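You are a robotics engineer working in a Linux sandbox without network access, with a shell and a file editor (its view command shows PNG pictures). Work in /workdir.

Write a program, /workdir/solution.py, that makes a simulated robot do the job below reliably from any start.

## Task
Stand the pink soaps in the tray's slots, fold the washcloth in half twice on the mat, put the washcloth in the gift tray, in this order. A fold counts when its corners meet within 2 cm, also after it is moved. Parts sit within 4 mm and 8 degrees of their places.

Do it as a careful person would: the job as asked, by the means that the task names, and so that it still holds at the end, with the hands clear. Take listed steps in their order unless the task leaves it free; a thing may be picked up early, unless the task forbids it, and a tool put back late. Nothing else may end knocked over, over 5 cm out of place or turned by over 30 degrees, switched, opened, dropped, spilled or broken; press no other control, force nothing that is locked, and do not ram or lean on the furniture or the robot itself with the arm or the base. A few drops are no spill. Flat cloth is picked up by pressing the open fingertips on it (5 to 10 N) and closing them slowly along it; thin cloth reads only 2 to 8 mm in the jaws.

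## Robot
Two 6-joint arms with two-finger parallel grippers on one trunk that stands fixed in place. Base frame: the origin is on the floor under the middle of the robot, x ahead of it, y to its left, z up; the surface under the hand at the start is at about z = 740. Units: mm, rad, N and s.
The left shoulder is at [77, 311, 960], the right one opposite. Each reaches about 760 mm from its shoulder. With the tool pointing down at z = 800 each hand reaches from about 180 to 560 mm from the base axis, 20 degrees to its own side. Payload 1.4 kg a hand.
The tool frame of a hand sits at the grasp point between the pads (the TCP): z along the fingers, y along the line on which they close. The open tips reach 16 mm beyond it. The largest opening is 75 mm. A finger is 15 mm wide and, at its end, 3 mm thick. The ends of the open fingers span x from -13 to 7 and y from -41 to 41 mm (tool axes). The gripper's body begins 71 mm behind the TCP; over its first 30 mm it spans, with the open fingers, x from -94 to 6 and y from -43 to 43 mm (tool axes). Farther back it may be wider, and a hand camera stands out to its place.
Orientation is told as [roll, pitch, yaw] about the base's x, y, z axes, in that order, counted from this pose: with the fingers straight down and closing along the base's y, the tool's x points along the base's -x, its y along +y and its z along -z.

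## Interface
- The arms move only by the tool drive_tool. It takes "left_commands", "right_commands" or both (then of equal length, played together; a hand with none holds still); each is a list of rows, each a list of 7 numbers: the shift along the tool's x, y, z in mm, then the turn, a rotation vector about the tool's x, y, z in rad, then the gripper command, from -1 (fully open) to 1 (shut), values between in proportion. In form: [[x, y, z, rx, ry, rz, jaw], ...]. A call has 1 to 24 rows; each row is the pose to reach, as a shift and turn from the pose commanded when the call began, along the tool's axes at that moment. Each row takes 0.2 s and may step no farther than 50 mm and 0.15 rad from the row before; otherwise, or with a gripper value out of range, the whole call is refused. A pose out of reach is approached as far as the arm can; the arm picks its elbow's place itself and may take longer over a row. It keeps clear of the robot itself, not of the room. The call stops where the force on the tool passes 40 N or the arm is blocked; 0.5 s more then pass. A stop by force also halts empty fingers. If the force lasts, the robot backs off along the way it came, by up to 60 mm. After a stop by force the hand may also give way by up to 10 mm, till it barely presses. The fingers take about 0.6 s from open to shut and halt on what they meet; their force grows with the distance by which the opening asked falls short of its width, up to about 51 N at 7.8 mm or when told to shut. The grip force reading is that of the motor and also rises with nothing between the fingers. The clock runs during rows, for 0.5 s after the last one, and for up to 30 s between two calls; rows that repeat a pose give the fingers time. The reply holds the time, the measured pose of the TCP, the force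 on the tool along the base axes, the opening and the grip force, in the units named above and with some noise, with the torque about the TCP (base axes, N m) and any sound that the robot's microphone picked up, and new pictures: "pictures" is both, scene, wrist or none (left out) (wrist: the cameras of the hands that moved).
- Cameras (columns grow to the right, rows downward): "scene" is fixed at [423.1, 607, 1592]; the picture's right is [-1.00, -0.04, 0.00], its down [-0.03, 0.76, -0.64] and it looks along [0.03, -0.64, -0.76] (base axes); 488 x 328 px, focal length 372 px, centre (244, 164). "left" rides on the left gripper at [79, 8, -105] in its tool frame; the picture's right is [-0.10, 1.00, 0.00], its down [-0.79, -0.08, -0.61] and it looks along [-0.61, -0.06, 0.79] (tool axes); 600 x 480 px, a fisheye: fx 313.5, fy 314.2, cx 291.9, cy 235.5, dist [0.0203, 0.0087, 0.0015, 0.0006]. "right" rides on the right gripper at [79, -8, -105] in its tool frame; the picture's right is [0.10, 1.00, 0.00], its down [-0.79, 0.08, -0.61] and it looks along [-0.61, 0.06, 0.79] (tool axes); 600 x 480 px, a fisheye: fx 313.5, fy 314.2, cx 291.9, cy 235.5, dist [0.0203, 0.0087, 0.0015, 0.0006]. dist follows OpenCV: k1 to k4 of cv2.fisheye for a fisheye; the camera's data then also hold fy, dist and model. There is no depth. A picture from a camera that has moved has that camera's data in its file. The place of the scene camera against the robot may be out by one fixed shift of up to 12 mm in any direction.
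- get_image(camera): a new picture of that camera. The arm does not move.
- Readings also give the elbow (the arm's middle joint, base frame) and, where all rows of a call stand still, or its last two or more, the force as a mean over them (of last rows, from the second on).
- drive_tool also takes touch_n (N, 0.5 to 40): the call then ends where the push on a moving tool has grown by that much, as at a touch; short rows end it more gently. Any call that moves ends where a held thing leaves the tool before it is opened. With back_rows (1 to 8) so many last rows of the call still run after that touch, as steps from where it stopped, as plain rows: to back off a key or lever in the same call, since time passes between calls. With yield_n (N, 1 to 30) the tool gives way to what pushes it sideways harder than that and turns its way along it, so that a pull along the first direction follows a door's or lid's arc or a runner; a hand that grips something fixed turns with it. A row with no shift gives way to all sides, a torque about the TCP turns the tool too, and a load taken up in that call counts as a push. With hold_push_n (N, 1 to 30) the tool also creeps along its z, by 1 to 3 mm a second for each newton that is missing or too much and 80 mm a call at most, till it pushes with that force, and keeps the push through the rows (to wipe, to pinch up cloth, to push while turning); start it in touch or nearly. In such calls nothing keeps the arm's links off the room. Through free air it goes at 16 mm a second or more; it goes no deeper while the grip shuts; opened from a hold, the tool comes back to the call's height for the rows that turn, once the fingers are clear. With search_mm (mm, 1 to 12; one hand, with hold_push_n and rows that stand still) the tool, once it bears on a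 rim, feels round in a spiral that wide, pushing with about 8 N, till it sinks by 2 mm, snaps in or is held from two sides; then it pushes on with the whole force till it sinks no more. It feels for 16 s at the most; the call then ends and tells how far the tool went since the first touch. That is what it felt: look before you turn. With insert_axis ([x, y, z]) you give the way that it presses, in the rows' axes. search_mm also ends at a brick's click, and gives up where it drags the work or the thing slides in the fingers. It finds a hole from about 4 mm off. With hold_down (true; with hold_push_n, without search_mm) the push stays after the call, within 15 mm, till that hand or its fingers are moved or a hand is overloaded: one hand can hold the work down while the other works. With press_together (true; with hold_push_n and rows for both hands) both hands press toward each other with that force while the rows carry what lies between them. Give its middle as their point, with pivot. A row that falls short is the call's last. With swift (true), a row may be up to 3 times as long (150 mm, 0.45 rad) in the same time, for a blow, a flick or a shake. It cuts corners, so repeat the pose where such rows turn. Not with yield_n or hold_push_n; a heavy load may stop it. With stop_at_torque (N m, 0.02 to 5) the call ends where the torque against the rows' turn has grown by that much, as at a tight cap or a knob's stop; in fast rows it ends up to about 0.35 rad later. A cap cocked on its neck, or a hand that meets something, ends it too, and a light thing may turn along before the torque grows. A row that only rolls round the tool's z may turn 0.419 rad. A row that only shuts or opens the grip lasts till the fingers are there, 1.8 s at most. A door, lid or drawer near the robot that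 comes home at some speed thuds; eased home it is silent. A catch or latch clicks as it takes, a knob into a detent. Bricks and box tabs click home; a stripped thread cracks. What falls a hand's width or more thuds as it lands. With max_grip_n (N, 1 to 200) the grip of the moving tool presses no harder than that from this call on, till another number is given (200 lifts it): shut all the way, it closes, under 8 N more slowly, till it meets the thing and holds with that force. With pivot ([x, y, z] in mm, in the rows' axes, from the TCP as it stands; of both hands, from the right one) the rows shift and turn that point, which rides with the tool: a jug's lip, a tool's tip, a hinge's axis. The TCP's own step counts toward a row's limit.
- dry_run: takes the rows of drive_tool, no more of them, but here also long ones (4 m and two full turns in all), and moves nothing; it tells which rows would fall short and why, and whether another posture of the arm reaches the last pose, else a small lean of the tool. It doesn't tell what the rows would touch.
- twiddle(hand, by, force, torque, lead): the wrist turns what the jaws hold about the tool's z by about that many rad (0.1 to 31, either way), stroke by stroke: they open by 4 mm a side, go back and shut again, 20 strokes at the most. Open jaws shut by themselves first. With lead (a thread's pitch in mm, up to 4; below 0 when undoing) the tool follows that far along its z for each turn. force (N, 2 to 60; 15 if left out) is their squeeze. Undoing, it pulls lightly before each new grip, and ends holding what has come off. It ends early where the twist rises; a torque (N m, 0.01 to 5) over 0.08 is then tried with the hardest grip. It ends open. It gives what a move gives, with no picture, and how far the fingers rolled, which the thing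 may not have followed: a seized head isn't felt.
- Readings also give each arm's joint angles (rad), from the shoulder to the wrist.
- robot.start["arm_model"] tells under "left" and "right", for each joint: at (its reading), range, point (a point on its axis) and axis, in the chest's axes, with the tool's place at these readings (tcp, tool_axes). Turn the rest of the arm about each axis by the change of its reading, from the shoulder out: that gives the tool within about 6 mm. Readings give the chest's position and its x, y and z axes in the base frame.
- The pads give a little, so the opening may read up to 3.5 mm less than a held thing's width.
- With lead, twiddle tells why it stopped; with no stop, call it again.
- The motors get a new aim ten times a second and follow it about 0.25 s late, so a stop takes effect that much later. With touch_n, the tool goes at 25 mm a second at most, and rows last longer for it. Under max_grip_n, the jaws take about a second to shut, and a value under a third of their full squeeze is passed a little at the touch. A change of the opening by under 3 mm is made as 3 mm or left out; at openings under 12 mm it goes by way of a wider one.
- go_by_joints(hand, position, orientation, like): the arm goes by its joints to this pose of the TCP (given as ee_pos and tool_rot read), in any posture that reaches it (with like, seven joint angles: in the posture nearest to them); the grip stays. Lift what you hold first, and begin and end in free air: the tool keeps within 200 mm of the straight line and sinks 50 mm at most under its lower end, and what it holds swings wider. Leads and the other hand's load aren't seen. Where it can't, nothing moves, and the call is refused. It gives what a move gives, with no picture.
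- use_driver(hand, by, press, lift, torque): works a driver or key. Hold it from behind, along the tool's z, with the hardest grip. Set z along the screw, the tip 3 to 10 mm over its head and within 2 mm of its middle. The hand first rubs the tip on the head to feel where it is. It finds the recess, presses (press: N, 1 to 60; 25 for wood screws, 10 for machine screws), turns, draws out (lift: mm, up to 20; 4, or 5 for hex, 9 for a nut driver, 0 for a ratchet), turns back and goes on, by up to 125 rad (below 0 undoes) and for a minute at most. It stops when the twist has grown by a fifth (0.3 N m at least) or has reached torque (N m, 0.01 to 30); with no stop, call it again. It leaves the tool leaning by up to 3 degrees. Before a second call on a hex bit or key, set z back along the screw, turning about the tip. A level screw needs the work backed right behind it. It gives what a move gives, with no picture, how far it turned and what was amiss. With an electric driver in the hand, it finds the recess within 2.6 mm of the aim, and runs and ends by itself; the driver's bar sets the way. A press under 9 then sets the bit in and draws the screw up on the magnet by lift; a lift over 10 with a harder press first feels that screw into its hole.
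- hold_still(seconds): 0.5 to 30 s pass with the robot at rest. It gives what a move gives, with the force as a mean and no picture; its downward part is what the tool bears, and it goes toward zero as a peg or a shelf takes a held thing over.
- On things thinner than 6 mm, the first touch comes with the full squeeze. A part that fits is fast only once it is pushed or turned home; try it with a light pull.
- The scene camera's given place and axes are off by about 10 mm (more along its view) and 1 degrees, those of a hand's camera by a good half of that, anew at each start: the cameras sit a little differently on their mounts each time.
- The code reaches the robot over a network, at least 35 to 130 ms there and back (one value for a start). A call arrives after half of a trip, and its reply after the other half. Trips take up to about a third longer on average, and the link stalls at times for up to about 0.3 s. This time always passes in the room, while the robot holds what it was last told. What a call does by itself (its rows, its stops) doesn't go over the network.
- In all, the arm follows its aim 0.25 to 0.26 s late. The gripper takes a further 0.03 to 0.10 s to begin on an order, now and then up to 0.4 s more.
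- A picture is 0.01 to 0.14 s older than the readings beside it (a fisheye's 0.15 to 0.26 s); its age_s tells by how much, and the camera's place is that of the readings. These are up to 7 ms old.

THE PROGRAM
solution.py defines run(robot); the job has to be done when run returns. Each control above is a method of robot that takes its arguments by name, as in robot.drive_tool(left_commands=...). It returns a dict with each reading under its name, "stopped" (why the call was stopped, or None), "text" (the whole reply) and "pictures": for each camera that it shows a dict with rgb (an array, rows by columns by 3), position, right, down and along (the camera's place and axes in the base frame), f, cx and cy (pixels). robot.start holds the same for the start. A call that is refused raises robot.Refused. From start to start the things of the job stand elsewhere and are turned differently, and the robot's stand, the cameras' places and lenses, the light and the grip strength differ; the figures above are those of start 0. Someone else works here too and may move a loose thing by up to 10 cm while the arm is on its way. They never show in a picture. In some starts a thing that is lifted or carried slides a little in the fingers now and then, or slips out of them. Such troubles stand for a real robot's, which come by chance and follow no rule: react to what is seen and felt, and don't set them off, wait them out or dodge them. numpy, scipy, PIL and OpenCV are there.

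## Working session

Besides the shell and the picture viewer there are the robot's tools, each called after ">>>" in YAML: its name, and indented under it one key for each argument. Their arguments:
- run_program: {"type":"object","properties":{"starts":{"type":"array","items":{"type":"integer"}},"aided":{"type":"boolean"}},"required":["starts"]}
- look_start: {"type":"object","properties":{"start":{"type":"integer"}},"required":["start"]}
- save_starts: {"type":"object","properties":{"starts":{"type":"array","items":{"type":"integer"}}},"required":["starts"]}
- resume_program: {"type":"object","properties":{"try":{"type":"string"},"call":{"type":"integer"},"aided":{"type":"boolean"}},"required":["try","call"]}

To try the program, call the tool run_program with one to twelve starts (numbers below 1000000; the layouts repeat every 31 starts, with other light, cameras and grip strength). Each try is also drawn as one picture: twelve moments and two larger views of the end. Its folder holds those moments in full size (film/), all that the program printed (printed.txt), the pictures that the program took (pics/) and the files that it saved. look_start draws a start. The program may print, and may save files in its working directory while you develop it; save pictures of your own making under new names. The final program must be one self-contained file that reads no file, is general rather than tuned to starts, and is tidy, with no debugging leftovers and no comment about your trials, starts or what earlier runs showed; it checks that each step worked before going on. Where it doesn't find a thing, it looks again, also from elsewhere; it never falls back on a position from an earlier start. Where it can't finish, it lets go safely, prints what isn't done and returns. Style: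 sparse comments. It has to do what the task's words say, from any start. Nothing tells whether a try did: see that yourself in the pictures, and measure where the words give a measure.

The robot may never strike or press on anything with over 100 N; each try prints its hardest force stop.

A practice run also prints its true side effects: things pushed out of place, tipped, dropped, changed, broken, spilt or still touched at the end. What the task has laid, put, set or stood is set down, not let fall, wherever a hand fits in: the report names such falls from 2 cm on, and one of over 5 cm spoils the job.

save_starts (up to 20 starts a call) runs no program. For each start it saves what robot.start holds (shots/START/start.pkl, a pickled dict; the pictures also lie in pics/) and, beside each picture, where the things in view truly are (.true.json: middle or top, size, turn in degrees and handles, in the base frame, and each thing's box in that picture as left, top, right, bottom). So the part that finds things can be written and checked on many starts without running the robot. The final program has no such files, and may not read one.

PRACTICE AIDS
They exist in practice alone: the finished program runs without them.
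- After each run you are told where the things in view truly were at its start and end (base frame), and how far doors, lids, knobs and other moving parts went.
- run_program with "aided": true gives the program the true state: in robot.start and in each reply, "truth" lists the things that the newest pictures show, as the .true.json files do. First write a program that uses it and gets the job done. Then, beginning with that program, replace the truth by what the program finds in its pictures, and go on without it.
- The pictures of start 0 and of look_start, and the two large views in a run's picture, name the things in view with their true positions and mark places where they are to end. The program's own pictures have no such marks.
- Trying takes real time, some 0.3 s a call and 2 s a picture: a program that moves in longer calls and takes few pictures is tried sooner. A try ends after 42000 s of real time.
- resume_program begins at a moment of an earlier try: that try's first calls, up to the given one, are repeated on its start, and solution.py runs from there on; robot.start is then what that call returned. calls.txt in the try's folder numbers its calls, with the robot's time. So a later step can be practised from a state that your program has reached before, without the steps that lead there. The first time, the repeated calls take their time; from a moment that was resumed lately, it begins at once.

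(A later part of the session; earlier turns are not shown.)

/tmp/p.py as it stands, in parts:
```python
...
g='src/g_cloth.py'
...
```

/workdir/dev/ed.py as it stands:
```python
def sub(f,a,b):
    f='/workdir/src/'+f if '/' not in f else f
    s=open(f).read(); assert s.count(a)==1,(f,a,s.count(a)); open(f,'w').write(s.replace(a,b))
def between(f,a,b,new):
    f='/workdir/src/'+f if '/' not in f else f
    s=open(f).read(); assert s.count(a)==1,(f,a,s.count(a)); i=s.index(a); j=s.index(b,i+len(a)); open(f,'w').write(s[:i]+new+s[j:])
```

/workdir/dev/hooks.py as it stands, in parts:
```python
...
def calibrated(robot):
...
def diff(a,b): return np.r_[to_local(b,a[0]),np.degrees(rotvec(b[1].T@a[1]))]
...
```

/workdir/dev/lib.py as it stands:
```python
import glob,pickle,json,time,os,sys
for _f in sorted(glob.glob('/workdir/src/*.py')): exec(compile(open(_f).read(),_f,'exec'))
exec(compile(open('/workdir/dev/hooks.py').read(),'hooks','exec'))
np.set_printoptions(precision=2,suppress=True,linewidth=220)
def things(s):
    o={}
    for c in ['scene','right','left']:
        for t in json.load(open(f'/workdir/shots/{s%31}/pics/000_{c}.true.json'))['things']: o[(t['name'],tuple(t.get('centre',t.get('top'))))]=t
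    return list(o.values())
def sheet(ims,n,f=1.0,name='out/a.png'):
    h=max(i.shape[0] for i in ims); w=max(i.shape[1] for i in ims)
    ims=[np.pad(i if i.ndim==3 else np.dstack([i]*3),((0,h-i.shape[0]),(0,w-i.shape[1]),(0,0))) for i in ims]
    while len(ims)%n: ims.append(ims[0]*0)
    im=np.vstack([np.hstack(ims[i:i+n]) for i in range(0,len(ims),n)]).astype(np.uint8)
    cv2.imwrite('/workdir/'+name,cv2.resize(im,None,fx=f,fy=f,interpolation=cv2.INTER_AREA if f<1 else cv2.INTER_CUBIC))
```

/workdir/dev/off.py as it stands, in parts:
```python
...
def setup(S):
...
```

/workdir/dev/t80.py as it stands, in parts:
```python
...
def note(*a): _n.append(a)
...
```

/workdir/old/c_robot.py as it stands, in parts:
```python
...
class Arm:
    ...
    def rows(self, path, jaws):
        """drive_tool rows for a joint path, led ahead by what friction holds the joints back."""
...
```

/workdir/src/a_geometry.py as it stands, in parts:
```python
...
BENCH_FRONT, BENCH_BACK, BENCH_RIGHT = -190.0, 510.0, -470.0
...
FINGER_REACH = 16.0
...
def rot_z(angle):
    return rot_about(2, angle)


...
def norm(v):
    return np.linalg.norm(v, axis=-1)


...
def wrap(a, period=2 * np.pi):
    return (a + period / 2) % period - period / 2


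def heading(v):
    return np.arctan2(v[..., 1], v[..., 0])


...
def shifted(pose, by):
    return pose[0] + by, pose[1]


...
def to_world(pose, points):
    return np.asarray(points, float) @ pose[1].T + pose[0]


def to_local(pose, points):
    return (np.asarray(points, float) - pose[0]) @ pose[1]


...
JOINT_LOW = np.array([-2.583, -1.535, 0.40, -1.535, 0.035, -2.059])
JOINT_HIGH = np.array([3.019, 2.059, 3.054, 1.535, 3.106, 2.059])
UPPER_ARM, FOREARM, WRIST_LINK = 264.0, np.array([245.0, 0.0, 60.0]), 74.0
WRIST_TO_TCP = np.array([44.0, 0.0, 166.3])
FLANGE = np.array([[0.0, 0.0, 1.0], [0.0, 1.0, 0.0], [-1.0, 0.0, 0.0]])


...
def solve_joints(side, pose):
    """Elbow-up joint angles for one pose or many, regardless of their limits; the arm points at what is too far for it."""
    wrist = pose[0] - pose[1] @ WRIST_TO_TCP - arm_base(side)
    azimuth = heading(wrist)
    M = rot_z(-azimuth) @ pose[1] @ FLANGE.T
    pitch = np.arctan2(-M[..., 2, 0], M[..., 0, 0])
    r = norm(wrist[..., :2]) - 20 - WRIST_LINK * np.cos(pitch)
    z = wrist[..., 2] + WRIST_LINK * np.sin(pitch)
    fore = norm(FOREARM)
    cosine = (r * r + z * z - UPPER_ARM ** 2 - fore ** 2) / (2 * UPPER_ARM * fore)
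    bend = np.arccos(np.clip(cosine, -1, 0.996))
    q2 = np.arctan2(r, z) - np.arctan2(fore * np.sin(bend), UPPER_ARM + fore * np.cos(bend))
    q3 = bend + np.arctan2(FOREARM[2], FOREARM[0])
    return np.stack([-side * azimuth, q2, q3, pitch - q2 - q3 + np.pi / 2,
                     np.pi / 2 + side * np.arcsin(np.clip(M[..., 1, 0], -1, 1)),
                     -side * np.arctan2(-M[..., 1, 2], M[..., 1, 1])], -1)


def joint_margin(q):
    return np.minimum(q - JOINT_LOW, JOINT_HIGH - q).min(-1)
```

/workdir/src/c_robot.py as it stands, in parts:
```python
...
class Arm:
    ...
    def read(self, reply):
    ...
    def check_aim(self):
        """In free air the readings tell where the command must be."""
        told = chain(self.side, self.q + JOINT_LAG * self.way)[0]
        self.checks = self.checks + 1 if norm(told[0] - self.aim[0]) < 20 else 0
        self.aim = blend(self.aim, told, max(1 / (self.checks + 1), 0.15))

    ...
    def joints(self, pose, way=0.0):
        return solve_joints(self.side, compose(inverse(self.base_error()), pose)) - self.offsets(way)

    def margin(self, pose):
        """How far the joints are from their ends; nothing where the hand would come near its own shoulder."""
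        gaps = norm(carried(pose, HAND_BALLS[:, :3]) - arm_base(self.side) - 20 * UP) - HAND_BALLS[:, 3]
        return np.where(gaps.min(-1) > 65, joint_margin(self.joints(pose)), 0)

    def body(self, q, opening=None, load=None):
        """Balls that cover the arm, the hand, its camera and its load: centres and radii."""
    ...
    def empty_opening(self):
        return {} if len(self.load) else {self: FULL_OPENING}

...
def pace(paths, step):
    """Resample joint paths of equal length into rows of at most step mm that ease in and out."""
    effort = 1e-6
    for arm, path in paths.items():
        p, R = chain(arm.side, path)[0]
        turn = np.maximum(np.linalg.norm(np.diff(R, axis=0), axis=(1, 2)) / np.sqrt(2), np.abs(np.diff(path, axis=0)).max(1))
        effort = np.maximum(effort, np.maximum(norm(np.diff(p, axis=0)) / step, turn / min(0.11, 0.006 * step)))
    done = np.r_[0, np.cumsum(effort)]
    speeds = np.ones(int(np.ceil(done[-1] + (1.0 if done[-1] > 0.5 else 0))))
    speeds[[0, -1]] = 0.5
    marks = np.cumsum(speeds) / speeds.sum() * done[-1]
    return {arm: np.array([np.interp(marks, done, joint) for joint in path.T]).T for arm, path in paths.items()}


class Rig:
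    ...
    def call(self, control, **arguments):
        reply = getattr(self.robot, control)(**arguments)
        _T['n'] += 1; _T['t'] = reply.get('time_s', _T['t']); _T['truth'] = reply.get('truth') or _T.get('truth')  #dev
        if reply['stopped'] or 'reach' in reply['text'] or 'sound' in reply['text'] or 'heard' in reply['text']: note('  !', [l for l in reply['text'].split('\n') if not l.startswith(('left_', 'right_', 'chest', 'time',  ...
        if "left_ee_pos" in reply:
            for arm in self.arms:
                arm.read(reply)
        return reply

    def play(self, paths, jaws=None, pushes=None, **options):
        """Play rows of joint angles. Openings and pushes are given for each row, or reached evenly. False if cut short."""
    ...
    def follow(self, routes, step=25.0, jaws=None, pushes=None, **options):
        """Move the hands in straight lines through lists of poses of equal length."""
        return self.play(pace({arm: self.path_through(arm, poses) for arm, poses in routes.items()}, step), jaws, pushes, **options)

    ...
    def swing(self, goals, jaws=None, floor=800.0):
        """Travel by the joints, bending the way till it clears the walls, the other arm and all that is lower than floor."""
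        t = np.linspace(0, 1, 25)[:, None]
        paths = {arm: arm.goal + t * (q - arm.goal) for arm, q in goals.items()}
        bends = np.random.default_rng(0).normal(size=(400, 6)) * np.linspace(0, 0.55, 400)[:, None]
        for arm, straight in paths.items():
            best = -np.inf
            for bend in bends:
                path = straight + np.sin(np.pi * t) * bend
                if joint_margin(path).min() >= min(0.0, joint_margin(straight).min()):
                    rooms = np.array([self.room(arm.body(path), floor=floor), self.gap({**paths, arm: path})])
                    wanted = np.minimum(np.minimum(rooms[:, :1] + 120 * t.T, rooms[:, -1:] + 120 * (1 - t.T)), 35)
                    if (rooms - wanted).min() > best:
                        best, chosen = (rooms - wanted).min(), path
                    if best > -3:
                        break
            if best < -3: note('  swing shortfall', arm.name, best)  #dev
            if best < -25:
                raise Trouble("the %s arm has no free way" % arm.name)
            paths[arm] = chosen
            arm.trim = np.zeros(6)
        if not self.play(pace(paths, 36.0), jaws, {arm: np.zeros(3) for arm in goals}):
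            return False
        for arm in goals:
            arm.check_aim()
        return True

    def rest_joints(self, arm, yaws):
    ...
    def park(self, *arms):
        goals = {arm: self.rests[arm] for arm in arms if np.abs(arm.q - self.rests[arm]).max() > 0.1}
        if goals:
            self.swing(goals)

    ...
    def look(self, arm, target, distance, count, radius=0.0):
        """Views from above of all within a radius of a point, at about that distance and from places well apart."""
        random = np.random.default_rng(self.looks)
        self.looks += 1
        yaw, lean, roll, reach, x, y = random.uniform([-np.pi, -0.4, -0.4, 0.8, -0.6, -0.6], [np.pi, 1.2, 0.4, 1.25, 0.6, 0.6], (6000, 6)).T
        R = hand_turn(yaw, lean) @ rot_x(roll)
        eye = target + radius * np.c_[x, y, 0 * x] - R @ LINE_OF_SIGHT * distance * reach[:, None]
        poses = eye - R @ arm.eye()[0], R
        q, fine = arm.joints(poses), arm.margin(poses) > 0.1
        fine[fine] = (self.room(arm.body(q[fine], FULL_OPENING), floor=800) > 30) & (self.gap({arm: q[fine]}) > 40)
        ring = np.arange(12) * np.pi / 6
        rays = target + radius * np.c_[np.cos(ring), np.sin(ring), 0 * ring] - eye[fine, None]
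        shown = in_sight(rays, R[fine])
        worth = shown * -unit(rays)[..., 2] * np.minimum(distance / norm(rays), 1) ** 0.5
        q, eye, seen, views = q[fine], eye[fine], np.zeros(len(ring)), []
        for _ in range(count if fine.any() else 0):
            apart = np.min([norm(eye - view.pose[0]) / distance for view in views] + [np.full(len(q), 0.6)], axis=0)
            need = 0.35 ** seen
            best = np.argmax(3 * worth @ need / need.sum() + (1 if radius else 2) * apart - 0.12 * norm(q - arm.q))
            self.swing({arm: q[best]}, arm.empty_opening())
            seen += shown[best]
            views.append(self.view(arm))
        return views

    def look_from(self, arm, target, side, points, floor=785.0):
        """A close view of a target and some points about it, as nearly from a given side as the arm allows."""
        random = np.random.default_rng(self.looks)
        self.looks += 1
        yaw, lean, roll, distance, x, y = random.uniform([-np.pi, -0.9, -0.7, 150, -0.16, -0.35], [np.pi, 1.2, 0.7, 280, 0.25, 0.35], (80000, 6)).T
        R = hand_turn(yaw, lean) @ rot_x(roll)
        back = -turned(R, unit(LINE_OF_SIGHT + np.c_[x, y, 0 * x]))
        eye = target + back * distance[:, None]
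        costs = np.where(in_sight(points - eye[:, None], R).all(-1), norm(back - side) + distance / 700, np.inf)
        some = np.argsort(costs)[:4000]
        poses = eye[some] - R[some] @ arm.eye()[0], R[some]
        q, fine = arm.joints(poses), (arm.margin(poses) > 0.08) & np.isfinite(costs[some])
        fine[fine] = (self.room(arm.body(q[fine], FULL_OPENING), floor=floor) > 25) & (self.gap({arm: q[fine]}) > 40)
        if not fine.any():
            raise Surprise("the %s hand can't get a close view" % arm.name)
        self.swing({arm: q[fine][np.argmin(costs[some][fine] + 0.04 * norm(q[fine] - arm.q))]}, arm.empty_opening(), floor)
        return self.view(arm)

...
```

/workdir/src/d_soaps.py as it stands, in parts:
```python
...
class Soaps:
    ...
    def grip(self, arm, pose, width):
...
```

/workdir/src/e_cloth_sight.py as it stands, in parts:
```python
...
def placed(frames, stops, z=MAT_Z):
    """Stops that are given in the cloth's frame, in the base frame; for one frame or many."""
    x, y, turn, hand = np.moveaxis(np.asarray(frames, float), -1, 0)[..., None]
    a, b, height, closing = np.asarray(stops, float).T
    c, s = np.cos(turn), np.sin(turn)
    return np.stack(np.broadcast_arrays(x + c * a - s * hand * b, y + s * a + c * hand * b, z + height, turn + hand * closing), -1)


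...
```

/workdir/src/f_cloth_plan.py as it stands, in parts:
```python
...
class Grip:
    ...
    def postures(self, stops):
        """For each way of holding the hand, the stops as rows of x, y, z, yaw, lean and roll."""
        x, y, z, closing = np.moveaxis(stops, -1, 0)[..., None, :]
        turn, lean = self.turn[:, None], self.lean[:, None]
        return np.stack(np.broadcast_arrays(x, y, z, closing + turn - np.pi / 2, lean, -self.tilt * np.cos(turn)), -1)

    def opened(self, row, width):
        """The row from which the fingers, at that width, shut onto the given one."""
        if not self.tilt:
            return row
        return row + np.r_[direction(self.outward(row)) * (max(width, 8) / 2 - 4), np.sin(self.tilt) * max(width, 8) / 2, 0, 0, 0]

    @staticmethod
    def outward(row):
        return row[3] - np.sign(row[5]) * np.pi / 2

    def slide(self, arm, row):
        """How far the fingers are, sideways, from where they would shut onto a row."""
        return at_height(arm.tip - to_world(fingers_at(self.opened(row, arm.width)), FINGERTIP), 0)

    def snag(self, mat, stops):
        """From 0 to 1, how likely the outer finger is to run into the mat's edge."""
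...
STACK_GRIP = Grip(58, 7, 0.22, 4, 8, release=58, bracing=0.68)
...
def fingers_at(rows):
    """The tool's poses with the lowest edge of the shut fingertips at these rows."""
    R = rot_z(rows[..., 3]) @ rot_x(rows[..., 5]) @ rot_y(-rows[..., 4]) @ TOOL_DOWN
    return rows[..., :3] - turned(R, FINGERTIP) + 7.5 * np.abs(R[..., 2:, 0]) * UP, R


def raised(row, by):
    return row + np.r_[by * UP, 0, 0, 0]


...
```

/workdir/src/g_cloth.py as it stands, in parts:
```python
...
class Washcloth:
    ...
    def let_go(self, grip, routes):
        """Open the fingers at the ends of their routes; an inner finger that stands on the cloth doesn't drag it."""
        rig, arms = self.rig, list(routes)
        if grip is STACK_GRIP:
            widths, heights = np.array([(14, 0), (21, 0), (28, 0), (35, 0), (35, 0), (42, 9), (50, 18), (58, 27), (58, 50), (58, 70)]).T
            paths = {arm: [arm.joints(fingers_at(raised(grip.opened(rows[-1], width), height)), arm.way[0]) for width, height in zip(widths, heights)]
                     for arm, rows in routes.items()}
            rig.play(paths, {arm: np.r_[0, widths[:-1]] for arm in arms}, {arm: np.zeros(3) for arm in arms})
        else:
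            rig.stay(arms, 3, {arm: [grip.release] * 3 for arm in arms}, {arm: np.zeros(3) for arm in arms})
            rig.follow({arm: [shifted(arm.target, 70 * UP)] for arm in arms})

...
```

```bash
cd /workdir; cp -r src old/src_0550; python3 - <<'E'
exec(open('dev/ed.py').read())
sub('a_geometry.py','''WRIST_TO_TCP = np.array([44.0, 0.0, 166.3])
''','''WRIST_TO_TCP = np.array([44.0, 0.0, 166.3])
STRAIGHT_ELBOW = np.arctan2(FOREARM[2], FOREARM[0])
''')
sub('a_geometry.py','''    q3 = bend + np.arctan2(FOREARM[2], FOREARM[0])
''','''    q3 = bend + STRAIGHT_ELBOW
''')
sub('a_geometry.py','''    return np.minimum(q - JOINT_LOW, JOINT_HIGH - q).min(-1)

''','''    return np.minimum(q - JOINT_LOW, JOINT_HIGH - q).min(-1)


def stretch(q):
    """How far the elbow is into the range in which the hand follows quick moves only late."""
    return np.maximum(0.68 - q[..., 2], 0)


''')
sub('c_robot.py','''        effort = np.maximum(effort, np.maximum(norm(np.diff(p, axis=0)) / step, turn / min(0.11, 0.006 * step)))
''','''        straightening = np.abs(np.diff(1 / np.sin(np.clip(path[:, 2], JOINT_LOW[2], 0.9) - STRAIGHT_ELBOW)))
        effort = np.maximum(effort, np.max([norm(np.diff(p, axis=0)) / step, turn / min(0.11, 0.006 * step), 8 * straightening], axis=0))
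''')
sub('c_robot.py','''        if not self.play(pace(paths, 36.0), jaws, {arm: np.zeros(3) for arm in goals}):
            return False
        for arm in goals:
            arm.check_aim()
        return True
''','''        arrived = self.play(pace(paths, 36.0), jaws, {arm: np.zeros(3) for arm in goals})
        if not arrived: note('  swing cut short')  #dev
        if not arrived or any(stretch(path).any() for path in paths.values()):
            self.call("hold_still", seconds=1.8)
        for arm in goals if arrived else ():
            arm.check_aim()
''')
sub('c_robot.py','''(1 if radius else 2) * apart - 0.12 * norm(q - arm.q))''','''(1 if radius else 2) * apart - 0.12 * norm(q - arm.q) - 3 * stretch(q))''')
sub('c_robot.py','''        self.swing({arm: q[fine][np.argmin(costs[some][fine] + 0.04 * norm(q[fine] - arm.q))]}, arm.empty_opening(), floor)
''','''        costs = np.where(fine, costs[some] + 0.04 * norm(q - arm.q) + stretch(q), np.inf)
        self.swing({arm: q[costs.argmin()]}, arm.empty_opening(), floor)
''')
E
grep -n "swing(" src/*.py; grep -n "hold_still" runs/092_start144/calls.txt | head -3; tail -30 runs/092_start144/log.txt; grep -h "^\[.*  !" runs/08[2-5]*/log.txt | cut -c1-260 | head -30
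```

```text
src/c_robot.py:276:    def swing(self, goals, jaws=None, floor=800.0):
src/c_robot.py:320:            self.swing(goals)
src/c_robot.py:364:            self.swing({arm: q[best]}, arm.empty_opening())
src/c_robot.py:385:        self.swing({arm: q[costs.argmin()]}, arm.empty_opening(), floor)
src/c_robot.py:443:                rig.swing({arm: solve_joints(arm.side, (arm_base(arm.side) + rot_z(turn) @ [300, 0, 70], hand_turn(turn, 0.15)))})
src/c_robot.py:480:                rig.swing({arm: q}, floor=830)
src/d_soaps.py:341:            rig.swing({arm: arm.joints(shifted(start, HOVER * UP))}, {arm: WALL_GRIP.opening})
src/d_soaps.py:354:        rig.swing({arm: arm.joints(shifted(compose(soap, grasp), HOVER * UP))}, {arm: width + 20})
src/d_soaps.py:421:        self.rig.swing({arm: arm.joints(shifted(compose(target, inverse(in_hand)), HOVER * UP))})
src/g_cloth.py:342:        rig.swing({arm: arm.joints(pose) for arm, pose in poses(70).items()}, {arm: grip.opening for arm in arms})
406:406 808.3 s hold_still
411:411 814.2 s hold_still
413:413 815.4 s hold_still
[66 858s] -> 28 in 10 True t 813.0 [  6.6  52.8  32.9  74.7 110.1 -64. ] hand off by [-2.  2. -6.] [-0.2  1.  -0. ] 135
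[66 858s]    wait t 814.2 [  6.5  52.8  32.7  74.7 110.1 -64. ] hand off by [-1.  2. -4.] [-0.1  0.5 -0. ] 133
[66 858s]    wait t 815.4 [  6.5  52.8  32.7  74.7 110.1 -64. ] hand off by [-1.  2. -3.] [-0.2  0.5 -0. ] 134
[66 858s] -> 45 in 3 True t 816.7 [  6.9  45.3  44.6  70.2 110.1 -63.6] hand off by [5. 2. 4.] [-0.1 -0.8 -0. ] 134
[66 858s]    wait t 817.9 [  6.9  45.3  44.9  70.2 110.1 -63.6] hand off by [ 1.  2. -2.] [-0.4  0.4 -0.1] 132
[66 858s]    wait t 819.1 [  6.9  45.3  44.9  70.2 110.1 -63.6] hand off by [ 1.  2. -2.] [-0.4  0.4 -0. ] 134
[66 858s]    wait t 820.3 [  6.9  45.3  44.9  70.2 110.1 -63.6] hand off by [ 1.  3. -2.] [-0.5  0.4 -0.1] 132
[66 858s] -> 28 in 4 True t 822.0 [  6.6  53.2  31.3  75.6 110.1 -63.8] hand off by [ -4.   2. -10.] [-0.3  1.5 -0.1] 135
[66 858s]    wait t 823.2 [  6.6  53.2  31.1  75.6 110.1 -63.8] hand off by [-1.  2. -3.] [-0.2  0.4  0. ] 134
[66 858s]    wait t 824.4 [  6.6  53.2  31.1  75.6 110.1 -63.8] hand off by [-1.  2. -3.] [-0.2  0.4 -0. ] 133
[66 858s] -> 45 in 12 True t 827.5 [  6.9  45.   46.6  69.1 109.8 -63.7] hand off by [ 2.  1. -3.] [-0.2  0.6  0. ] 133
[66 858s]    wait t 828.7 [  6.9  45.   46.6  69.1 109.8 -63.7] hand off by [ 2.  2. -3.] [-0.3  0.5 -0. ] 134
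[66 858s] -> 71 in 5 True t 830.4 [  8.2  29.4  72.   59.5 110.  -62. ] hand off by [ 1.  3. -1.] [-0.5  0.2 -0.1] 136
[66 858s]    wait t 831.6 [  8.2  29.4  72.   59.5 110.  -62. ] hand off by [ 0.  3. -1.] [-0.5  0.1 -0.2] 138
[66 858s] -> 28 in 10 True t 834.3 [  6.6  52.6  33.5  74.4 109.9 -64. ] hand off by [-1.  2. -3.] [-0.2  0.4  0. ] 132
[66 858s]    wait t 835.5 [  6.6  52.7  32.4  74.9 109.9 -64. ] hand off by [-1.  3. -3.] [-0.3  0.4 -0. ] 132
[66 858s]    wait t 836.7 [  6.6  52.7  32.4  74.9 109.9 -64. ] hand off by [-1.  4. -2.] [-0.6  0.4  0. ] 133
[66 858s] -> 71 in 7 True t 838.9 [  8.1  29.4  71.8  59.4 110.  -62.3] hand off by [5. 4. 7.] [-0.4 -1.  -0.1] 138
[66 858s]    wait t 840.1 [  8.1  29.5  72.1  59.4 110.  -62.3] hand off by [ 1.  3. -1.] [-0.6  0.2 -0.1] 139
[66 858s]    wait t 841.3 [  8.1  29.5  72.1  59.4 110.  -62.3] hand off by [ 1.  3. -1.] [-0.5  0.2 -0.1] 139
[66 858s]    wait t 842.5 [  8.1  29.4  72.1  59.4 110.  -62.3] hand off by [ 1.  3. -1.] [-0.5  0.2 -0.1] 140
[66 858s] -> 28 in 10 True t 845.2 [  6.5  52.6  33.5  74.7 110.  -63.8] hand off by [-2.  2. -6.] [-0.3  1.  -0. ] 132
[66 858s] -> 71 in 7 True t 847.3 [  8.1  29.3  72.1  59.  110.2 -62.5] hand off by [4. 4. 4.] [-0.4 -0.7 -0.1] 136
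[66 858s]    wait t 848.5 [  8.1  29.3  72.3  59.  110.2 -62.5] hand off by [ 1.  4. -1.] [-0.6  0.2 -0.1] 141
[66 858s]    wait t 849.7 [  8.1  29.2  72.6  58.9 110.2 -62.5] hand off by [ 1.  3. -1.] [-0.5  0.2 -0.1] 137
[66 858s] -> 37 in 10 True t 852.4 [  6.6  48.3  40.5  71.  110.1 -63.8] hand off by [ 0.  3. -1.] [-0.4  0.4 -0. ] 130
[66 858s]    wait t 853.6 [  6.6  48.3  40.5  71.  110.1 -63.8] hand off by [ 1.  3. -1.] [-0.4  0.3 -0. ] 130
[66 858s]    wait t 854.8 [  6.6  48.3  40.5  71.  110.1 -63.8] hand off by [ 1.  3. -2.] [-0.3  0.3 -0. ] 128
[66 858s] -> 71 in 6 True t 856.7 [  8.2  29.2  72.5  59.1 110.4 -62.3] hand off by [ 1.  3. -1.] [-0.5  0.3 -0.1] 138
[66 858s]    wait t 857.9 [  8.2  29.2  72.5  59.1 110.4 -62.3] hand off by [ 1.  3. -1.] [-0.5  0.2 -0.1] 133
[138 268s]   ! ['stopped in row 5 (right hand): the held thing left the tool; the commanded pose is now the measured one']
[448 962s]   ! ['stopped in row 4 (right hand): the held thing left the tool; the commanded pose is now the measured one']
[1217 2458s]   ! ["left hand out of reach, approached as far as the arm can: row 1 (row 1: the arm can't take that pose from this posture; short by 0.0 mm and 0.087 rad)"]
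[141 281s]   ! ['stops so far: 1, the hardest at 40 N', 'stopped in row 6 (left hand): the force on the tool passed its limit at 40 N (the readings are from after the stop); the commanded pose is now the measured one']
[192 399s]   ! ['stops so far: 2, the hardest at 40 N', 'stopped in row 17 (left hand): the arm was blocked; the commanded pose is now the measured one']
[343 716s]   ! ['stops so far: 2, the hardest at 40 N', 'stopped in row 6 (right hand): the held thing left the tool; the commanded pose is now the measured one']
[634 1242s]   ! ['stops so far: 2, the hardest at 40 N', 'stopped in row 4 (right hand): the held thing left the tool; the commanded pose is now the measured one']
[199 820s]   ! ['left hand out of reach, approached as far as the arm can: row 2 (row 2: joint 4 at its end (1 is at the shoulder); short by 9.0 mm and 0.035 rad)']
[376 1201s]   ! ['stopped in row 5 (left hand): the held thing left the tool; the commanded pose is now the measured one']
[511 1478s]   ! ['stopped in row 6 (left hand): the held thing left the tool; the commanded pose is now the measured one']
[375 625s]   ! ['stopped in row 4 (right hand): the held thing left the tool; the commanded pose is now the measured one']
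[607 1036s]   ! ['stopped in row 5 (right hand): the held thing left the tool; the commanded pose is now the measured one']
[800 1440s]   ! ['stopped in row 6 (right hand): the held thing left the tool; the commanded pose is now the measured one']
[953 1673s]   ! ['the right forearm leant on something, up to 14 N', 'stops so far: 1', 'stopped in row 10 (right hand): the arm was blocked; the commanded pose is now the measured one']
[71 137s]   ! ['stopped in row 5 (right hand): the held thing left the tool; the commanded pose is now the measured one']
[135 269s]   ! ['stopped in row 5 (right hand): the held thing left the tool; the commanded pose is now the measured one']
[303 607s]   ! ['stopped in row 7 (right hand): the held thing left the tool; the commanded pose is now the measured one']
[342 685s]   ! ['stopped in row 4 (right hand): the held thing left the tool; the commanded pose is now the measured one']
[473 941s]   ! ['the right forearm leant on something, up to 13 N', 'stops so far: 1', 'stopped in row 10 (right hand): the arm was blocked; the commanded pose is now the measured one']
[257 496s]   ! ['stopped in row 6 (right hand): the held thing left the tool; the commanded pose is now the measured one']
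[370 694s]   ! ['the right forearm leant on something, up to 16 N', 'stops so far: 1', 'stopped in row 10 (right hand): the arm was blocked; the commanded pose is now the measured one']
[239 465s]   ! ['left hand out of reach, approached as far as the arm can: row 5 (row 5: joint 4 at its end (1 is at the shoulder); short by 10.0 mm and 0.0 rad)']
[311 613s]   ! ['stopped in row 5 (right hand): the held thing left the tool; the commanded pose is now the measured one']
[319 620s]   ! ['stopped in row 4 (right hand): the held thing left the tool; the commanded pose is now the measured one']
[222 427s]   ! ['stopped in row 4 (right hand): the held thing left the tool; the commanded pose is now the measured one']
[223 429s]   ! ['stopped in row 4 (left hand): the held thing left the tool; the commanded pose is now the measured one']
[107 216s]   ! ['stopped in row 5 (right hand): the held thing left the tool; the commanded pose is now the measured one']
[228 477s]   ! ['left hand out of reach, approached as far as the arm can: row 7 (row 7: joint 4 at its end (1 is at the shoulder); short by 8.0 mm and 0.017 rad)']
```

```bash
cd /workdir; grep -l "leant" runs/*/log.txt; for f in $(grep -l "leant" runs/0[6-9]*/log.txt); do echo == $f; grep -B6 -A4 "leant" $f | cut -c1-250; done | head -120
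```

```text
runs/030_start0/log.txt
runs/084_start128/log.txt
runs/084_start131/log.txt
runs/084_start147/log.txt
== runs/084_start128/log.txt
[940 1648s]   plan [ 218.89 -561.44   -0.78   -1.  ] cost 0.30 0.00 4 [('right', [[-1.0, 0.0], [-45.0, 0.0]])]
[941 1648s] STOW C (-54,-75,12) (-57,-64,15) (-55,-62,27) (-60,-65,3) span 13
[944 1653s]    settle [ 0.1  -0.45 -0.18 -0.31  0.08  0.07]
[946 1655s] pressed [-0.5 -1.7  5.2  9. ]
[948 1658s] shut (12.4, array([-2.1 ,  7.63])) C (-53,-75,11) (-57,-65,15) (-55,-65,26) (-60,-65,3) span 12
[952 1665s] led (11.2, array([1.3 , 3.17, 5.22])) C (-174,245,16) (-180,257,18) (-179,255,29) (-183,244,7) span 13
[953 1673s]   ! ['the right forearm leant on something, up to 14 N', 'stops so far: 1', 'stopped in row 10 (right hand): the arm was blocked; the commanded pose is now the measured one']
[954 1673s]   tray? 0 1112
[961 1684s] look [ 217.95 -573.27] 19559 True [0.77 0.77 0.99 1.66] C (-53,-68,16) (-52,-55,18) (-53,-57,28) (-61,-65,7) span 13
[961 1684s]   folded? [ 219.49 -575.05   -0.85   -1.  ] [ 0.21 -0.01  3.55  1.49] [[-3.0, 1.0], [-1.0, 3.0], [3.0, 4.0], [-1.0, 2.0]]
[962 1684s] IN TRAY [ 219.49 -575.05   -0.85   -1.  ] C (-69,-73,16) (-66,-60,18) (-67,-62,28) (-76,-69,7) span 13
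== runs/084_start131/log.txt
[460 914s]   plan [ 443.05 -387.89    6.02   -1.  ] cost 1.09 0.03 4 [('right', [[-4.0, 10.0], [-15.0, 10.0]])]
[461 914s] STOW C (-76,-63,2) (-65,-63,22) (-70,-68,16) (-70,-73,9) span 12
[464 919s]    settle [ 0.47 -0.54  1.55  0.32  0.19  0.06]
[466 922s] pressed [-0.6 -1.6  7.1  7.7]
[468 925s] shut (9.8, array([-0.83,  8.95])) C (-76,-63,2) (-65,-63,21) (-70,-69,16) (-70,-73,8) span 12
[472 933s] led (9.4, array([-0.76,  3.97,  5.03])) C (-95,354,10) (-68,351,27) (-73,344,21) (-80,340,16) span 27
[473 941s]   ! ['the right forearm leant on something, up to 13 N', 'stops so far: 1', 'stopped in row 10 (right hand): the arm was blocked; the commanded pose is now the measured one']
[474 941s]   tray? 0 1599
[481 950s] look [ 435.53 -392.82] 20465 True [0.76 0.98 1.88 2.23] C (-82,-53,10) (-57,-60,27) (-63,-66,21) (-70,-69,16) span 26
[481 950s]   folded? [ 438.78 -396.5     5.96   -1.  ] [0.25 0.06 7.7  5.03] [[-2.0, 2.0], [-2.0, 4.0], [3.0, 13.0], [4.0, 6.0]]
[482 950s] IN TRAY [ 438.78 -396.5     5.96   -1.  ] C (-84,-57,10) (-59,-65,27) (-66,-72,21) (-73,-73,16) span 26
== runs/084_start147/log.txt
[357 673s]   plan [ 416.69 -358.32   -0.2    -1.  ] cost 0.12 0.00 4 [('right', [[-2.0, 0.0], [-12.0, 0.0]])]
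[358 673s] STOW C (-63,-72,7) (-72,-63,14) (-64,-61,28) (-67,-61,3) span 13
[361 679s]    settle [-2.17 -0.1  -1.32 -0.03  0.42 -0.13]
[363 681s] pressed [-0.8 -0.5  5.6  7.8]
[365 684s] shut (8.5, array([-3.2 ,  8.87])) C (-63,-72,7) (-72,-63,14) (-64,-62,29) (-67,-61,3) span 13
[369 692s] led (8.2, array([0.38, 4.06, 7.22])) C (-63,345,11) (-72,353,16) (-67,357,31) (-67,355,6) span 13
[370 694s]   ! ['the right forearm leant on something, up to 16 N', 'stops so far: 1', 'stopped in row 10 (right hand): the arm was blocked; the commanded pose is now the measured one']
[371 694s]   tray? 0 1535
[378 702s] look [ 410.54 -360.9 ] 19339 True [0.66 0.81 0.82 1.17] C (-75,-59,10) (-82,-51,16) (-76,-47,31) (-78,-48,6) span 13
[378 702s]   folded? [ 412.84 -361.48   -0.04   -1.  ] [ 0.05 -0.08  2.08  0.12] [[-2.0, 1.0], [-1.0, 2.0], [1.0, 3.0], [-2.0, 4.0]]
[379 702s] IN TRAY [ 412.84 -361.48   -0.04   -1.  ] C (-60,-74,10) (-69,-67,16) (-64,-62,31) (-65,-64,6) span 13
```

```bash
cd /workdir; grep -h "passed its limit\|was blocked" runs/07[5-9]*/log.txt runs/08*/log.txt | wc -l; grep -l "passed its limit\|was blocked" runs/07[5-9]*/log.txt runs/08*/log.txt; for f in $(grep -l "passed its limit" runs/07[5-9]*/log.txt runs/08*/log.txt); do echo == $f; grep -B5 -A3 "passed its limit" $f | cut -c1-220; done | head -90; ls runs/086_start144
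```

```text
14
runs/076_start3/log.txt
runs/082_start50/log.txt
runs/084_start128/log.txt
runs/084_start131/log.txt
runs/084_start147/log.txt
== runs/082_start50/log.txt
[127 250s]   slot cover 1 1.00
[127 250s] tray [ 584.94 -298.92  742.2   123.91] 650 766 [0, 1]
[136 268s]   soap [677.07 175.37 767.11] 154.28 True 697 1244 0.94
[136 268s]   soap [568.13 292.99 767.64] 135.23 True 559 948 0.97
[136 268s]   pinkest 0.88 [568. 292. 772.]
[141 281s]   ! ['stops so far: 1, the hardest at 40 N', 'stopped in row 6 (left hand): the force on the tool passed its limit at 40 N (the readings are from after the stop); the commanded pose is now the measured one']
[145 288s]   pinkest 0.67 [580. 292. 772.]
[145 288s]   STRAY [577.37 299.58 772.8 ] [-0.14 -0.35  0.92] 89 856 0.58 [5.   5.03 5.06]
[149 298s]   soap [677.2  174.96 766.22] 154.24 True 875 1546 0.95
calls.txt
film
film.png
pics
printed.txt
solution.py
```

```bash
cd /workdir; sed -n 362,374p runs/084_start147/calls.txt; sed -n 465,476p runs/084_start131/calls.txt; sed -n 946,956p runs/084_start128/calls.txt; ls runs/084_start147/pics | wc -l; cat dev/t97.py dev/t94.py; cat runs/084_start147/printed.txt; grep -B3 -A3 leant runs/030_start0/log.txt | cut -c1-250
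```

```text
362 680.1 s drive_tool
363 681.1 s drive_tool
364 684.1 s drive_tool
365 684.2 s get_image
366 685.0 s drive_tool
367 688.3 s drive_tool
368 691.5 s drive_tool
369 691.6 s get_image
370 694.2 s drive_tool
371 694.3 s get_image
372 696.6 s drive_tool
373 696.6 s get_image
374 699.8 s drive_tool
465 920.7 s drive_tool
466 921.8 s drive_tool
467 925.1 s drive_tool
468 925.3 s get_image
469 926.1 s drive_tool
470 929.6 s drive_tool
471 933.0 s drive_tool
472 933.2 s get_image
473 940.9 s drive_tool
474 941.0 s get_image
475 943.0 s drive_tool
476 943.1 s get_image
946 1655.0 s drive_tool
947 1658.0 s drive_tool
948 1658.1 s get_image
949 1658.9 s drive_tool
950 1662.1 s drive_tool
951 1665.3 s drive_tool
952 1665.3 s get_image
953 1672.8 s drive_tool
954 1672.8 s get_image
955 1675.7 s drive_tool
956 1675.8 s get_image
292
# calls round some pictures of a try; args: RUN_startN n,n
import sys,glob,os,json
d='/workdir/runs/'+sys.argv[1]
C=[l.split() for l in open(d+'/calls.txt') if l[0].isdigit()]
P=sorted([(int(os.path.basename(f).split('_')[0]),f) for f in glob.glob(d+'/pics/*.json') if not os.path.basename(f).startswith('000')])
G=[i for i,c in enumerate(C) if c[3]=='get_image']; pic={i:p for i,p in zip(G,P)}
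for n in map(int,sys.argv[2].split(',')):
    i=[i for i,p in pic.items() if p[0]==n][0]
    print(' | '.join('%s +%.1f %s'%(C[k][0],float(C[k][1])-float(C[k-1][1]),('%d%s%s'%(pic[k][0],pic[k][1].split('_')[-1][0],[round(x) for x in json.load(open(pic[k][1]))['position']] if 'scene' not in pic[k][1] else '') if k in pic else 'drive')) for k in range(i-6,i+9)))
# all scene pictures of a try, cropped to the mat and tray; args: RUN_startN first last
exec(open('/workdir/dev/lib.py').read())
d='/workdir/runs/'+sys.argv[1]; a,b=map(int,sys.argv[2:4]); ims=[]
for f in sorted(glob.glob(d+'/pics/*scene.json'),key=lambda f:int(os.path.basename(f).split('_')[0])):
    n=int(os.path.basename(f).split('_')[0])
    if not a<=n<=b: continue
    j=json.load(open(f)); R=np.array([j['right'],j['down'],j['along']]); c=R@(np.array([440,-120,750])-j['position'])
    u=np.int32(np.array([j['cx'],j['cy']])+j['f']*c[:2]/c[2])
    im=np.pad(cv2.imread(f[:-4]+'png'),((100,100),(100,100),(0,0)))[u[1]+100-62:u[1]+100+72,u[0]+100-85:u[0]+100+85]
    im=np.clip(im*(190/np.percentile(im,92)),0,255).astype(np.uint8); cv2.putText(im,'%d'%n,(2,12),0,0.45,(255,255,0),1); ims.append(im)
print(len(ims)); sheet(ims,11)
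Done.
[34 44s]   ! ["stopped in row 4 (right hand): the force on the tool changed by as much as was asked; the commanded pose now lies on the row's line, as far along as the tool got"]
[37 49s]   ! ['the right forearm leant on something, up to 34 N', 'stops so far: 1', 'stopped (right hand): the arm was blocked; the commanded pose is now the measured one']
[66 90s]   ! ['stops so far: 1', "stopped in row 4 (right hand): the force on the tool changed by as much as was asked; the commanded pose now lies on the row's line, as far along as the tool got"]
```

```bash
cd /workdir; python3 - <<'E'
exec(open('/workdir/dev/lib.py').read())
import glob,os,json
ims=[]
for run,calls in (('084_start147',(369,371)),('084_start131',(472,474)),('084_start128',(952,954))):
    d='/workdir/runs/'+run
    C=[l.split() for l in open(d+'/calls.txt') if l[0].isdigit()]
    P=sorted([(int(os.path.basename(f).split('_')[0]),f) for f in glob.glob(d+'/pics/*.json') if not os.path.basename(f).startswith('000')])
    G=[int(c[0]) for c in C if c[3]=='get_image']; pic=dict(zip(G,P))
    for c in calls:
        f=pic[c][1]; im=cv2.imread(f[:-4]+'png'); im=np.clip(im*(200/np.percentile(im,92)),0,255).astype(np.uint8)
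        im=cv2.resize(im[0:230,140:440],None,fx=2,fy=2,interpolation=cv2.INTER_CUBIC); cv2.putText(im,'%s %d'%(run,c),(4,16),0,0.6,(0,0,255),2); ims.append(im); print(f)
sheet(ims,2)
E
```

```text
/workdir/runs/084_start147/pics/405_scene.json
/workdir/runs/084_start147/pics/407_scene.json
/workdir/runs/084_start131/pics/509_scene.json
/workdir/runs/084_start131/pics/511_scene.json
/workdir/runs/084_start128/pics/983_scene.json
/workdir/runs/084_start128/pics/985_scene.json
```

View /workdir/out/a.png

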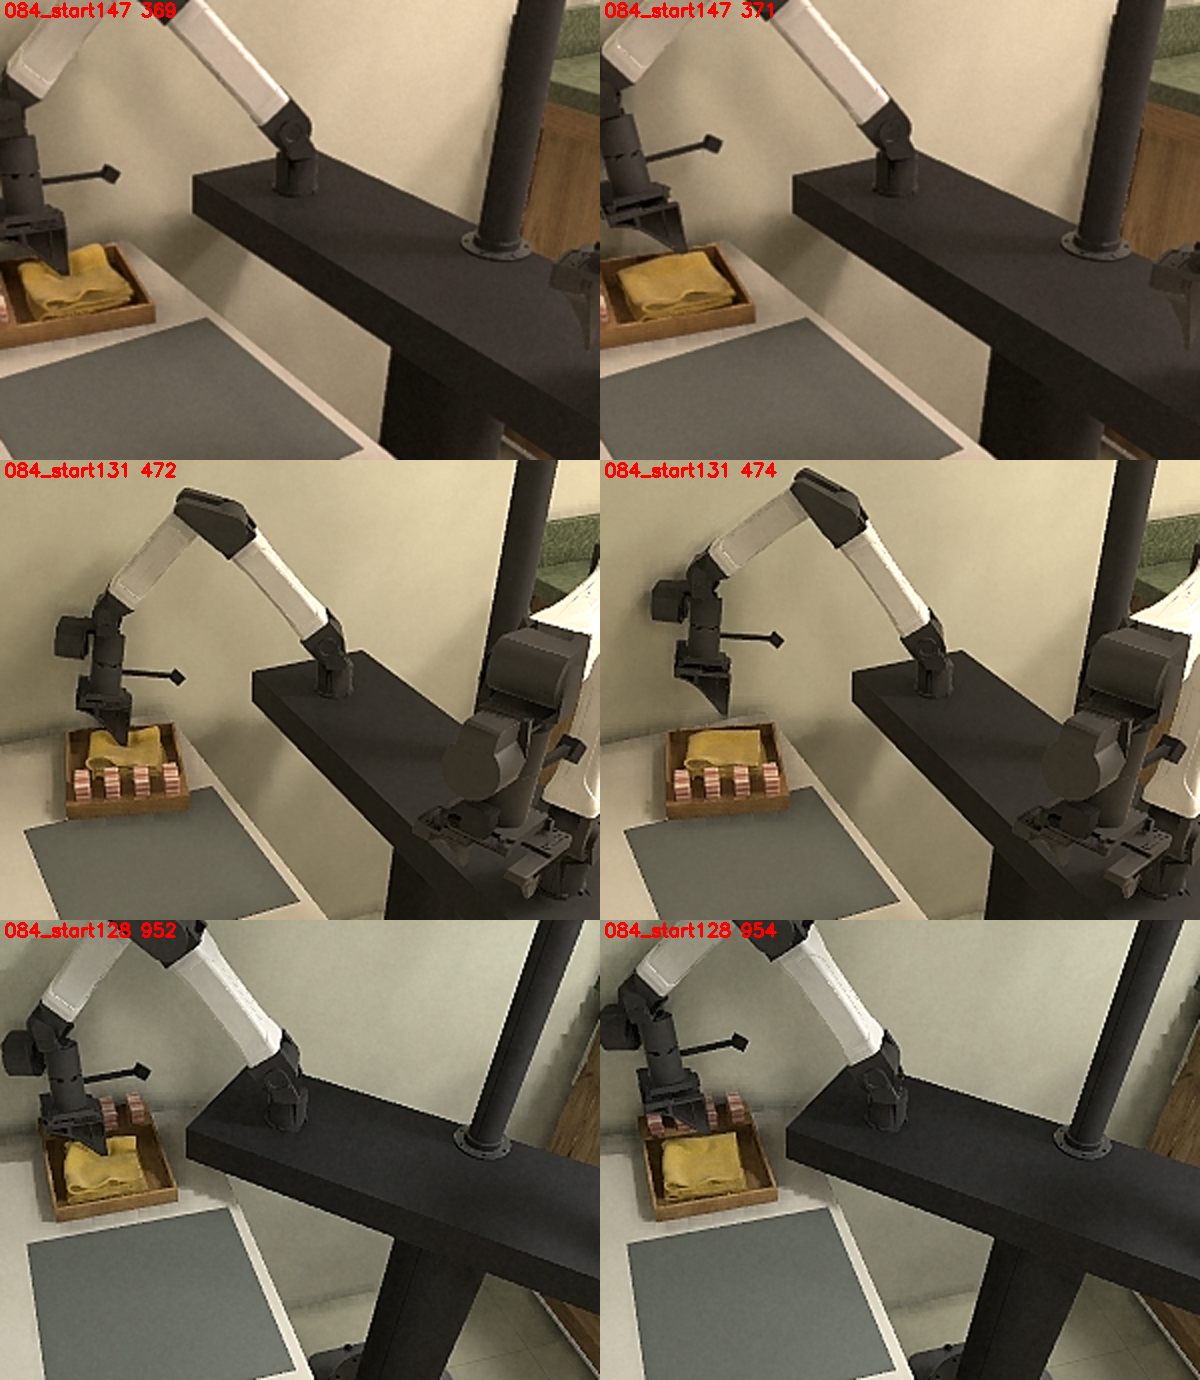

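```bash
cd /workdir; cat dev/off.py; cat > dev/t98.py <<'E'
# modelled gap of the arm to the walls at the stow's release, for all logged stows
exec(open('/workdir/dev/off.py').read())
import re,glob
def note(*a): pass
cache={}
for f in sorted(glob.glob('/workdir/runs/08[0245]_*/log.txt')+glob.glob('/workdir/runs/079_*/log.txt')):
    S=int(re.search(r'start(\d+)',f).group(1))%31; L=open(f).read().split('\n')
    m=[re.search(r"mat \[(.*?)\] (\S+)",l) for l in L if 'errors' in l]
    if not m: continue
    mat=(np.array(m[-1].group(1).split(),float),rot_z(np.radians(float(m[-1].group(2)))))
    if S not in cache: cache[S]=setup(S)
    rig,w,cloth,T=cache[S]; a=rig.right
    for i,l in enumerate(L):
        if '] STOW' in l:
            p=re.search(r"plan \[(.*?)\] cost (\S+) (\S+) (\S+) \[\('right', (.*)\)\]",L[i-1]); bed=np.array(p.group(1).split(),float); yaw,lean=np.radians(eval(p.group(5))[1])
            stop=placed(bed,[(0,43,9,np.pi/2)],745); rows=STACK_GRIP.postures(stop)[:,0]
            row=rows[np.argmin(np.abs(wrap(rows[:,3]-yaw))+np.abs(rows[:,4]-lean))]; out=[]
            for r in (row,raised(row,70),raised(STACK_GRIP.opened(row,58),27),raised(STACK_GRIP.opened(row,58),70)):
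                c,rad=a.body(a.joints(fingers_at(r)),58); loc=to_local(mat,c); g=np.minimum(loc[:,1]-BENCH_RIGHT,BENCH_BACK-loc[:,0])-rad; out.append('%.0f(%d)'%(g.min(),g.argmin()))
            print(f.split('/')[-2],S,p.group(4),*out,'elbow %.0f'%np.degrees(a.joints(fingers_at(r))[2]),'LEANT' if any('leant' in x for x in L[i:i+9]) else '')
E
python3 dev/t98.py
```

```text
exec(open('/workdir/dev/lib.py').read())
class Rb:
    def __init__(s,S): s.start=pickle.load(open(f'/workdir/shots/{S}/start.pkl','rb'))
    def get_image(s,camera): return {'stopped':None,'text':'','pictures':s.start['pictures']}
def setup(S):
    rig=Rig(Rb(S)); T=things(S)
    mat=[t for t in T if t['name']=='mat'][0]; tray=[t for t in T if t['name']=='gift tray' and 'centre' in t][0]
    c=np.array(mat['top'],float); yaw=heading(c)+wrap(np.radians(mat['yaw'])-heading(c),np.pi/2)
    rig.mat=(at_height(c,MAT_Z),rot_z(yaw))
    soaps=Soaps(rig); soaps.tray=(at_height(tray['centre'],TABLE_Z),rot_z(np.radians(tray['yaw']))); soaps.filled=[0,1,2,3]
    bar=[t for t in T if 'banded' in t['name']]
    soaps.bystanders=[Box((np.array(b['centre'],float),rot_z(np.radians(b['yaw']))),np.array(b['size'])/2) for b in bar[:1]+[dict(centre=[0,0,0],yaw=0,size=[1,1,1])]][0]; soaps.cloth=Box((np.zeros(3),np.eye(3)),[1,1,1])
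    for a in rig.arms: a.q=a.goal=rig.rests[a]
    cloth=[t for t in T if t['name']=='washcloth'][0]
    return rig,Washcloth(rig,soaps),cloth,TTraceback (most recent call last):
  File "/workdir/dev/t98.py", line 15, in <module>
    p=re.search(r"plan \[(.*?)\] cost (\S+) (\S+) (\S+) \[\('right', (.*)\)\]",L[i-1]); bed=np.array(p.group(1).split(),float); yaw,lean=np.radians(eval(p.group(5))[1])
                                                                                                     ^^^^^^^
AttributeError: 'NoneType' object has no attribute 'group'
```

```bash
cd /workdir; sed -i "s/; bed=np.array(p.group(1).split(),float); yaw/\n            if not p: continue\n            bed=np.array(p.group(1).split(),float); yaw/" dev/t98.py; python3 dev/t98.py
```

```text
080_start86 24 4 142(11) 142(11) 114(11) 114(11) elbow 86 
080_start93 0 4 87(12) 87(12) 60(11) 60(11) elbow 84 
080_start99 6 4 42(12) 42(12) 18(12) 18(12) elbow 99 
082_start32 1 4 83(11) 83(11) 58(11) 58(11) elbow 51 
082_start32 1 4 83(11) 83(11) 57(11) 57(11) elbow 53 
082_start32 1 4 75(11) 75(11) 55(11) 55(11) elbow 32 
082_start39 8 4 76(11) 76(11) 50(11) 50(11) elbow 110 
082_start50 19 4 7(11) 7(11) -15(11) -15(11) elbow 42 
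082_start50 19 4 6(11) 6(11) -17(11) -17(11) elbow 41 
084_start128 4 4 23(11) 23(11) -4(11) -4(11) elbow 94 LEANT
084_start131 7 4 26(11) 26(11) -1(11) -1(11) elbow 90 LEANT
084_start136 12 4 103(26) 103(26) 82(26) 82(26) elbow 62 
084_start147 23 4 7(11) 7(11) -21(11) -21(11) elbow 86 LEANT
084_start149 25 4 95(12) 95(12) 73(12) 73(12) elbow 110 
085_start129 5 4 82(11) 82(11) 54(11) 54(11) elbow 72 
085_start134 10 4 136(11) 136(11) 108(11) 108(11) elbow 90 
085_start137 13 4 46(26) 46(26) 23(26) 23(26) elbow 27 
085_start140 16 4 33(11) 33(11) 6(11) 6(11) elbow 52 
085_start141 17 4 36(26) 36(26) 10(11) 10(11) elbow 54 
085_start142 18 4 118(0) 118(0) 102(11) 102(11) elbow 83 
```

```bash
cd /workdir; python3 - <<'E'
exec(open('dev/ed.py').read())
sub('f_cloth_plan.py','''    @staticmethod
    def outward(row):''','''    def parted(self, row, width, height):
        """A row like the opened one, but raised, and with the hand swung from the wrist, which may be near a wall."""
        swing = np.sign(row[5]) * (width / 2 - 4) / (WRIST_TO_TCP[2] + FINGER_REACH)
        return raised(self.opened(row, width), height) - np.r_[np.zeros(5), swing]

    @staticmethod
    def outward(row):''')
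sub('g_cloth.py','''fingers_at(raised(grip.opened(rows[-1], width), height))''','''fingers_at(grip.parted(rows[-1], width, height))''')
sub('c_robot.py','''if reply['stopped'] or 'reach' in reply['text']''','''if reply['stopped'] or 'leant' in reply['text'] or 'reach' in reply['text']''')
E
sed -i "s/raised(STACK_GRIP.opened(row,58),27),raised(STACK_GRIP.opened(row,58),70)/STACK_GRIP.parted(row,58,27),STACK_GRIP.parted(row,58,70)/" dev/t98.py; python3 dev/t98.py
cat > exp/e47.py <<'E'
def run(robot):
    rig,mat=calibrated(robot); a=rig.right
    def gap(q):
        c,r=a.body(q); g=to_local(mat,c)[:,1]-BENCH_RIGHT-r; return g.min(),g.argmin()
    y=mat[1][:,1]; m=heading(mat[1][:,0])
    for x,yaw,lean,roll in ((0,0,0,-.22),(0,0,0,0),(0,.17,.17,-.22),(-100,0,0,-.22),(120,0,.3,-.22),(120,0,.6,0),(0,-np.pi/2,0,0),(0,-np.pi/2,-.35,0),(-100,-np.pi/2,-.2,0),(0,np.pi/2,0,0),(170,0,.6,-.22)):
        row=np.r_[to_world(mat,[x,-330,0])[:2],840,m+yaw,lean,roll]; pose=fingers_at(row)
        for _ in range(3): pose=shifted(pose,-y*(gap(a.joints(pose))[0]-16))
        if a.margin(pose)<0.05: note('skip',x,yaw,lean,roll); continue
        rig.swing({a:a.joints(shifted(pose,30*y))},{a:30}); rig.follow({a:[pose]},8); out=[]
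        for k in range(1,14):
            rig.follow({a:[shifted(pose,-2.5*k*y)]},8); r=rig.call('hold_still',seconds=0.5)
            out.append('%.0f/%.0f(%.0f)%s'%(gap(a.goal)[0],gap(a.q)[0],a.force@y,'L' if 'leant' in r['text'] else ''))
            if gap(a.q)[0]-gap(a.goal)[0]>7 or 'leant' in r['text']: break
        note(x,'%.1f'%yaw,lean,roll,'ball',gap(a.q)[1],*out)
        rig.follow({a:[shifted(pose,40*y)]},8)
    rig.park(a)
E
python3 dev/build.py exp/e47.py
```

```text
080_start86 24 4 142(11) 142(11) 134(12) 134(12) elbow 86 
080_start93 0 4 87(12) 87(12) 77(12) 77(12) elbow 84 
080_start99 6 4 42(12) 42(12) 33(12) 33(12) elbow 99 
082_start32 1 4 83(11) 83(11) 76(26) 76(26) elbow 60 
082_start32 1 4 83(11) 83(11) 77(26) 77(26) elbow 61 
082_start32 1 4 75(11) 75(11) 62(26) 62(26) elbow 51 
082_start39 8 4 76(11) 76(11) 72(12) 72(12) elbow 109 
082_start50 19 4 7(11) 7(11) 4(11) 4(11) elbow 58 
082_start50 19 4 6(11) 6(11) 3(11) 3(11) elbow 57 
084_start128 4 4 23(11) 23(11) 23(11) 23(11) elbow 99 LEANT
084_start131 7 4 26(11) 26(11) 26(12) 26(12) elbow 92 LEANT
084_start136 12 4 103(26) 103(26) 95(26) 95(26) elbow 71 
084_start147 23 4 7(11) 7(11) 6(11) 6(11) elbow 88 LEANT
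084_start149 25 4 95(12) 95(12) 86(12) 86(12) elbow 107 
085_start129 5 4 82(11) 82(11) 74(18) 74(18) elbow 76 
085_start134 10 4 136(11) 136(11) 128(18) 128(18) elbow 92 
085_start137 13 4 46(26) 46(26) 38(26) 38(26) elbow 49 
085_start140 16 4 33(11) 33(11) 34(11) 34(11) elbow 61 
085_start141 17 4 36(26) 36(26) 27(18) 27(18) elbow 62 
085_start142 18 4 118(0) 118(0) 118(0) 118(0) elbow 83 
```

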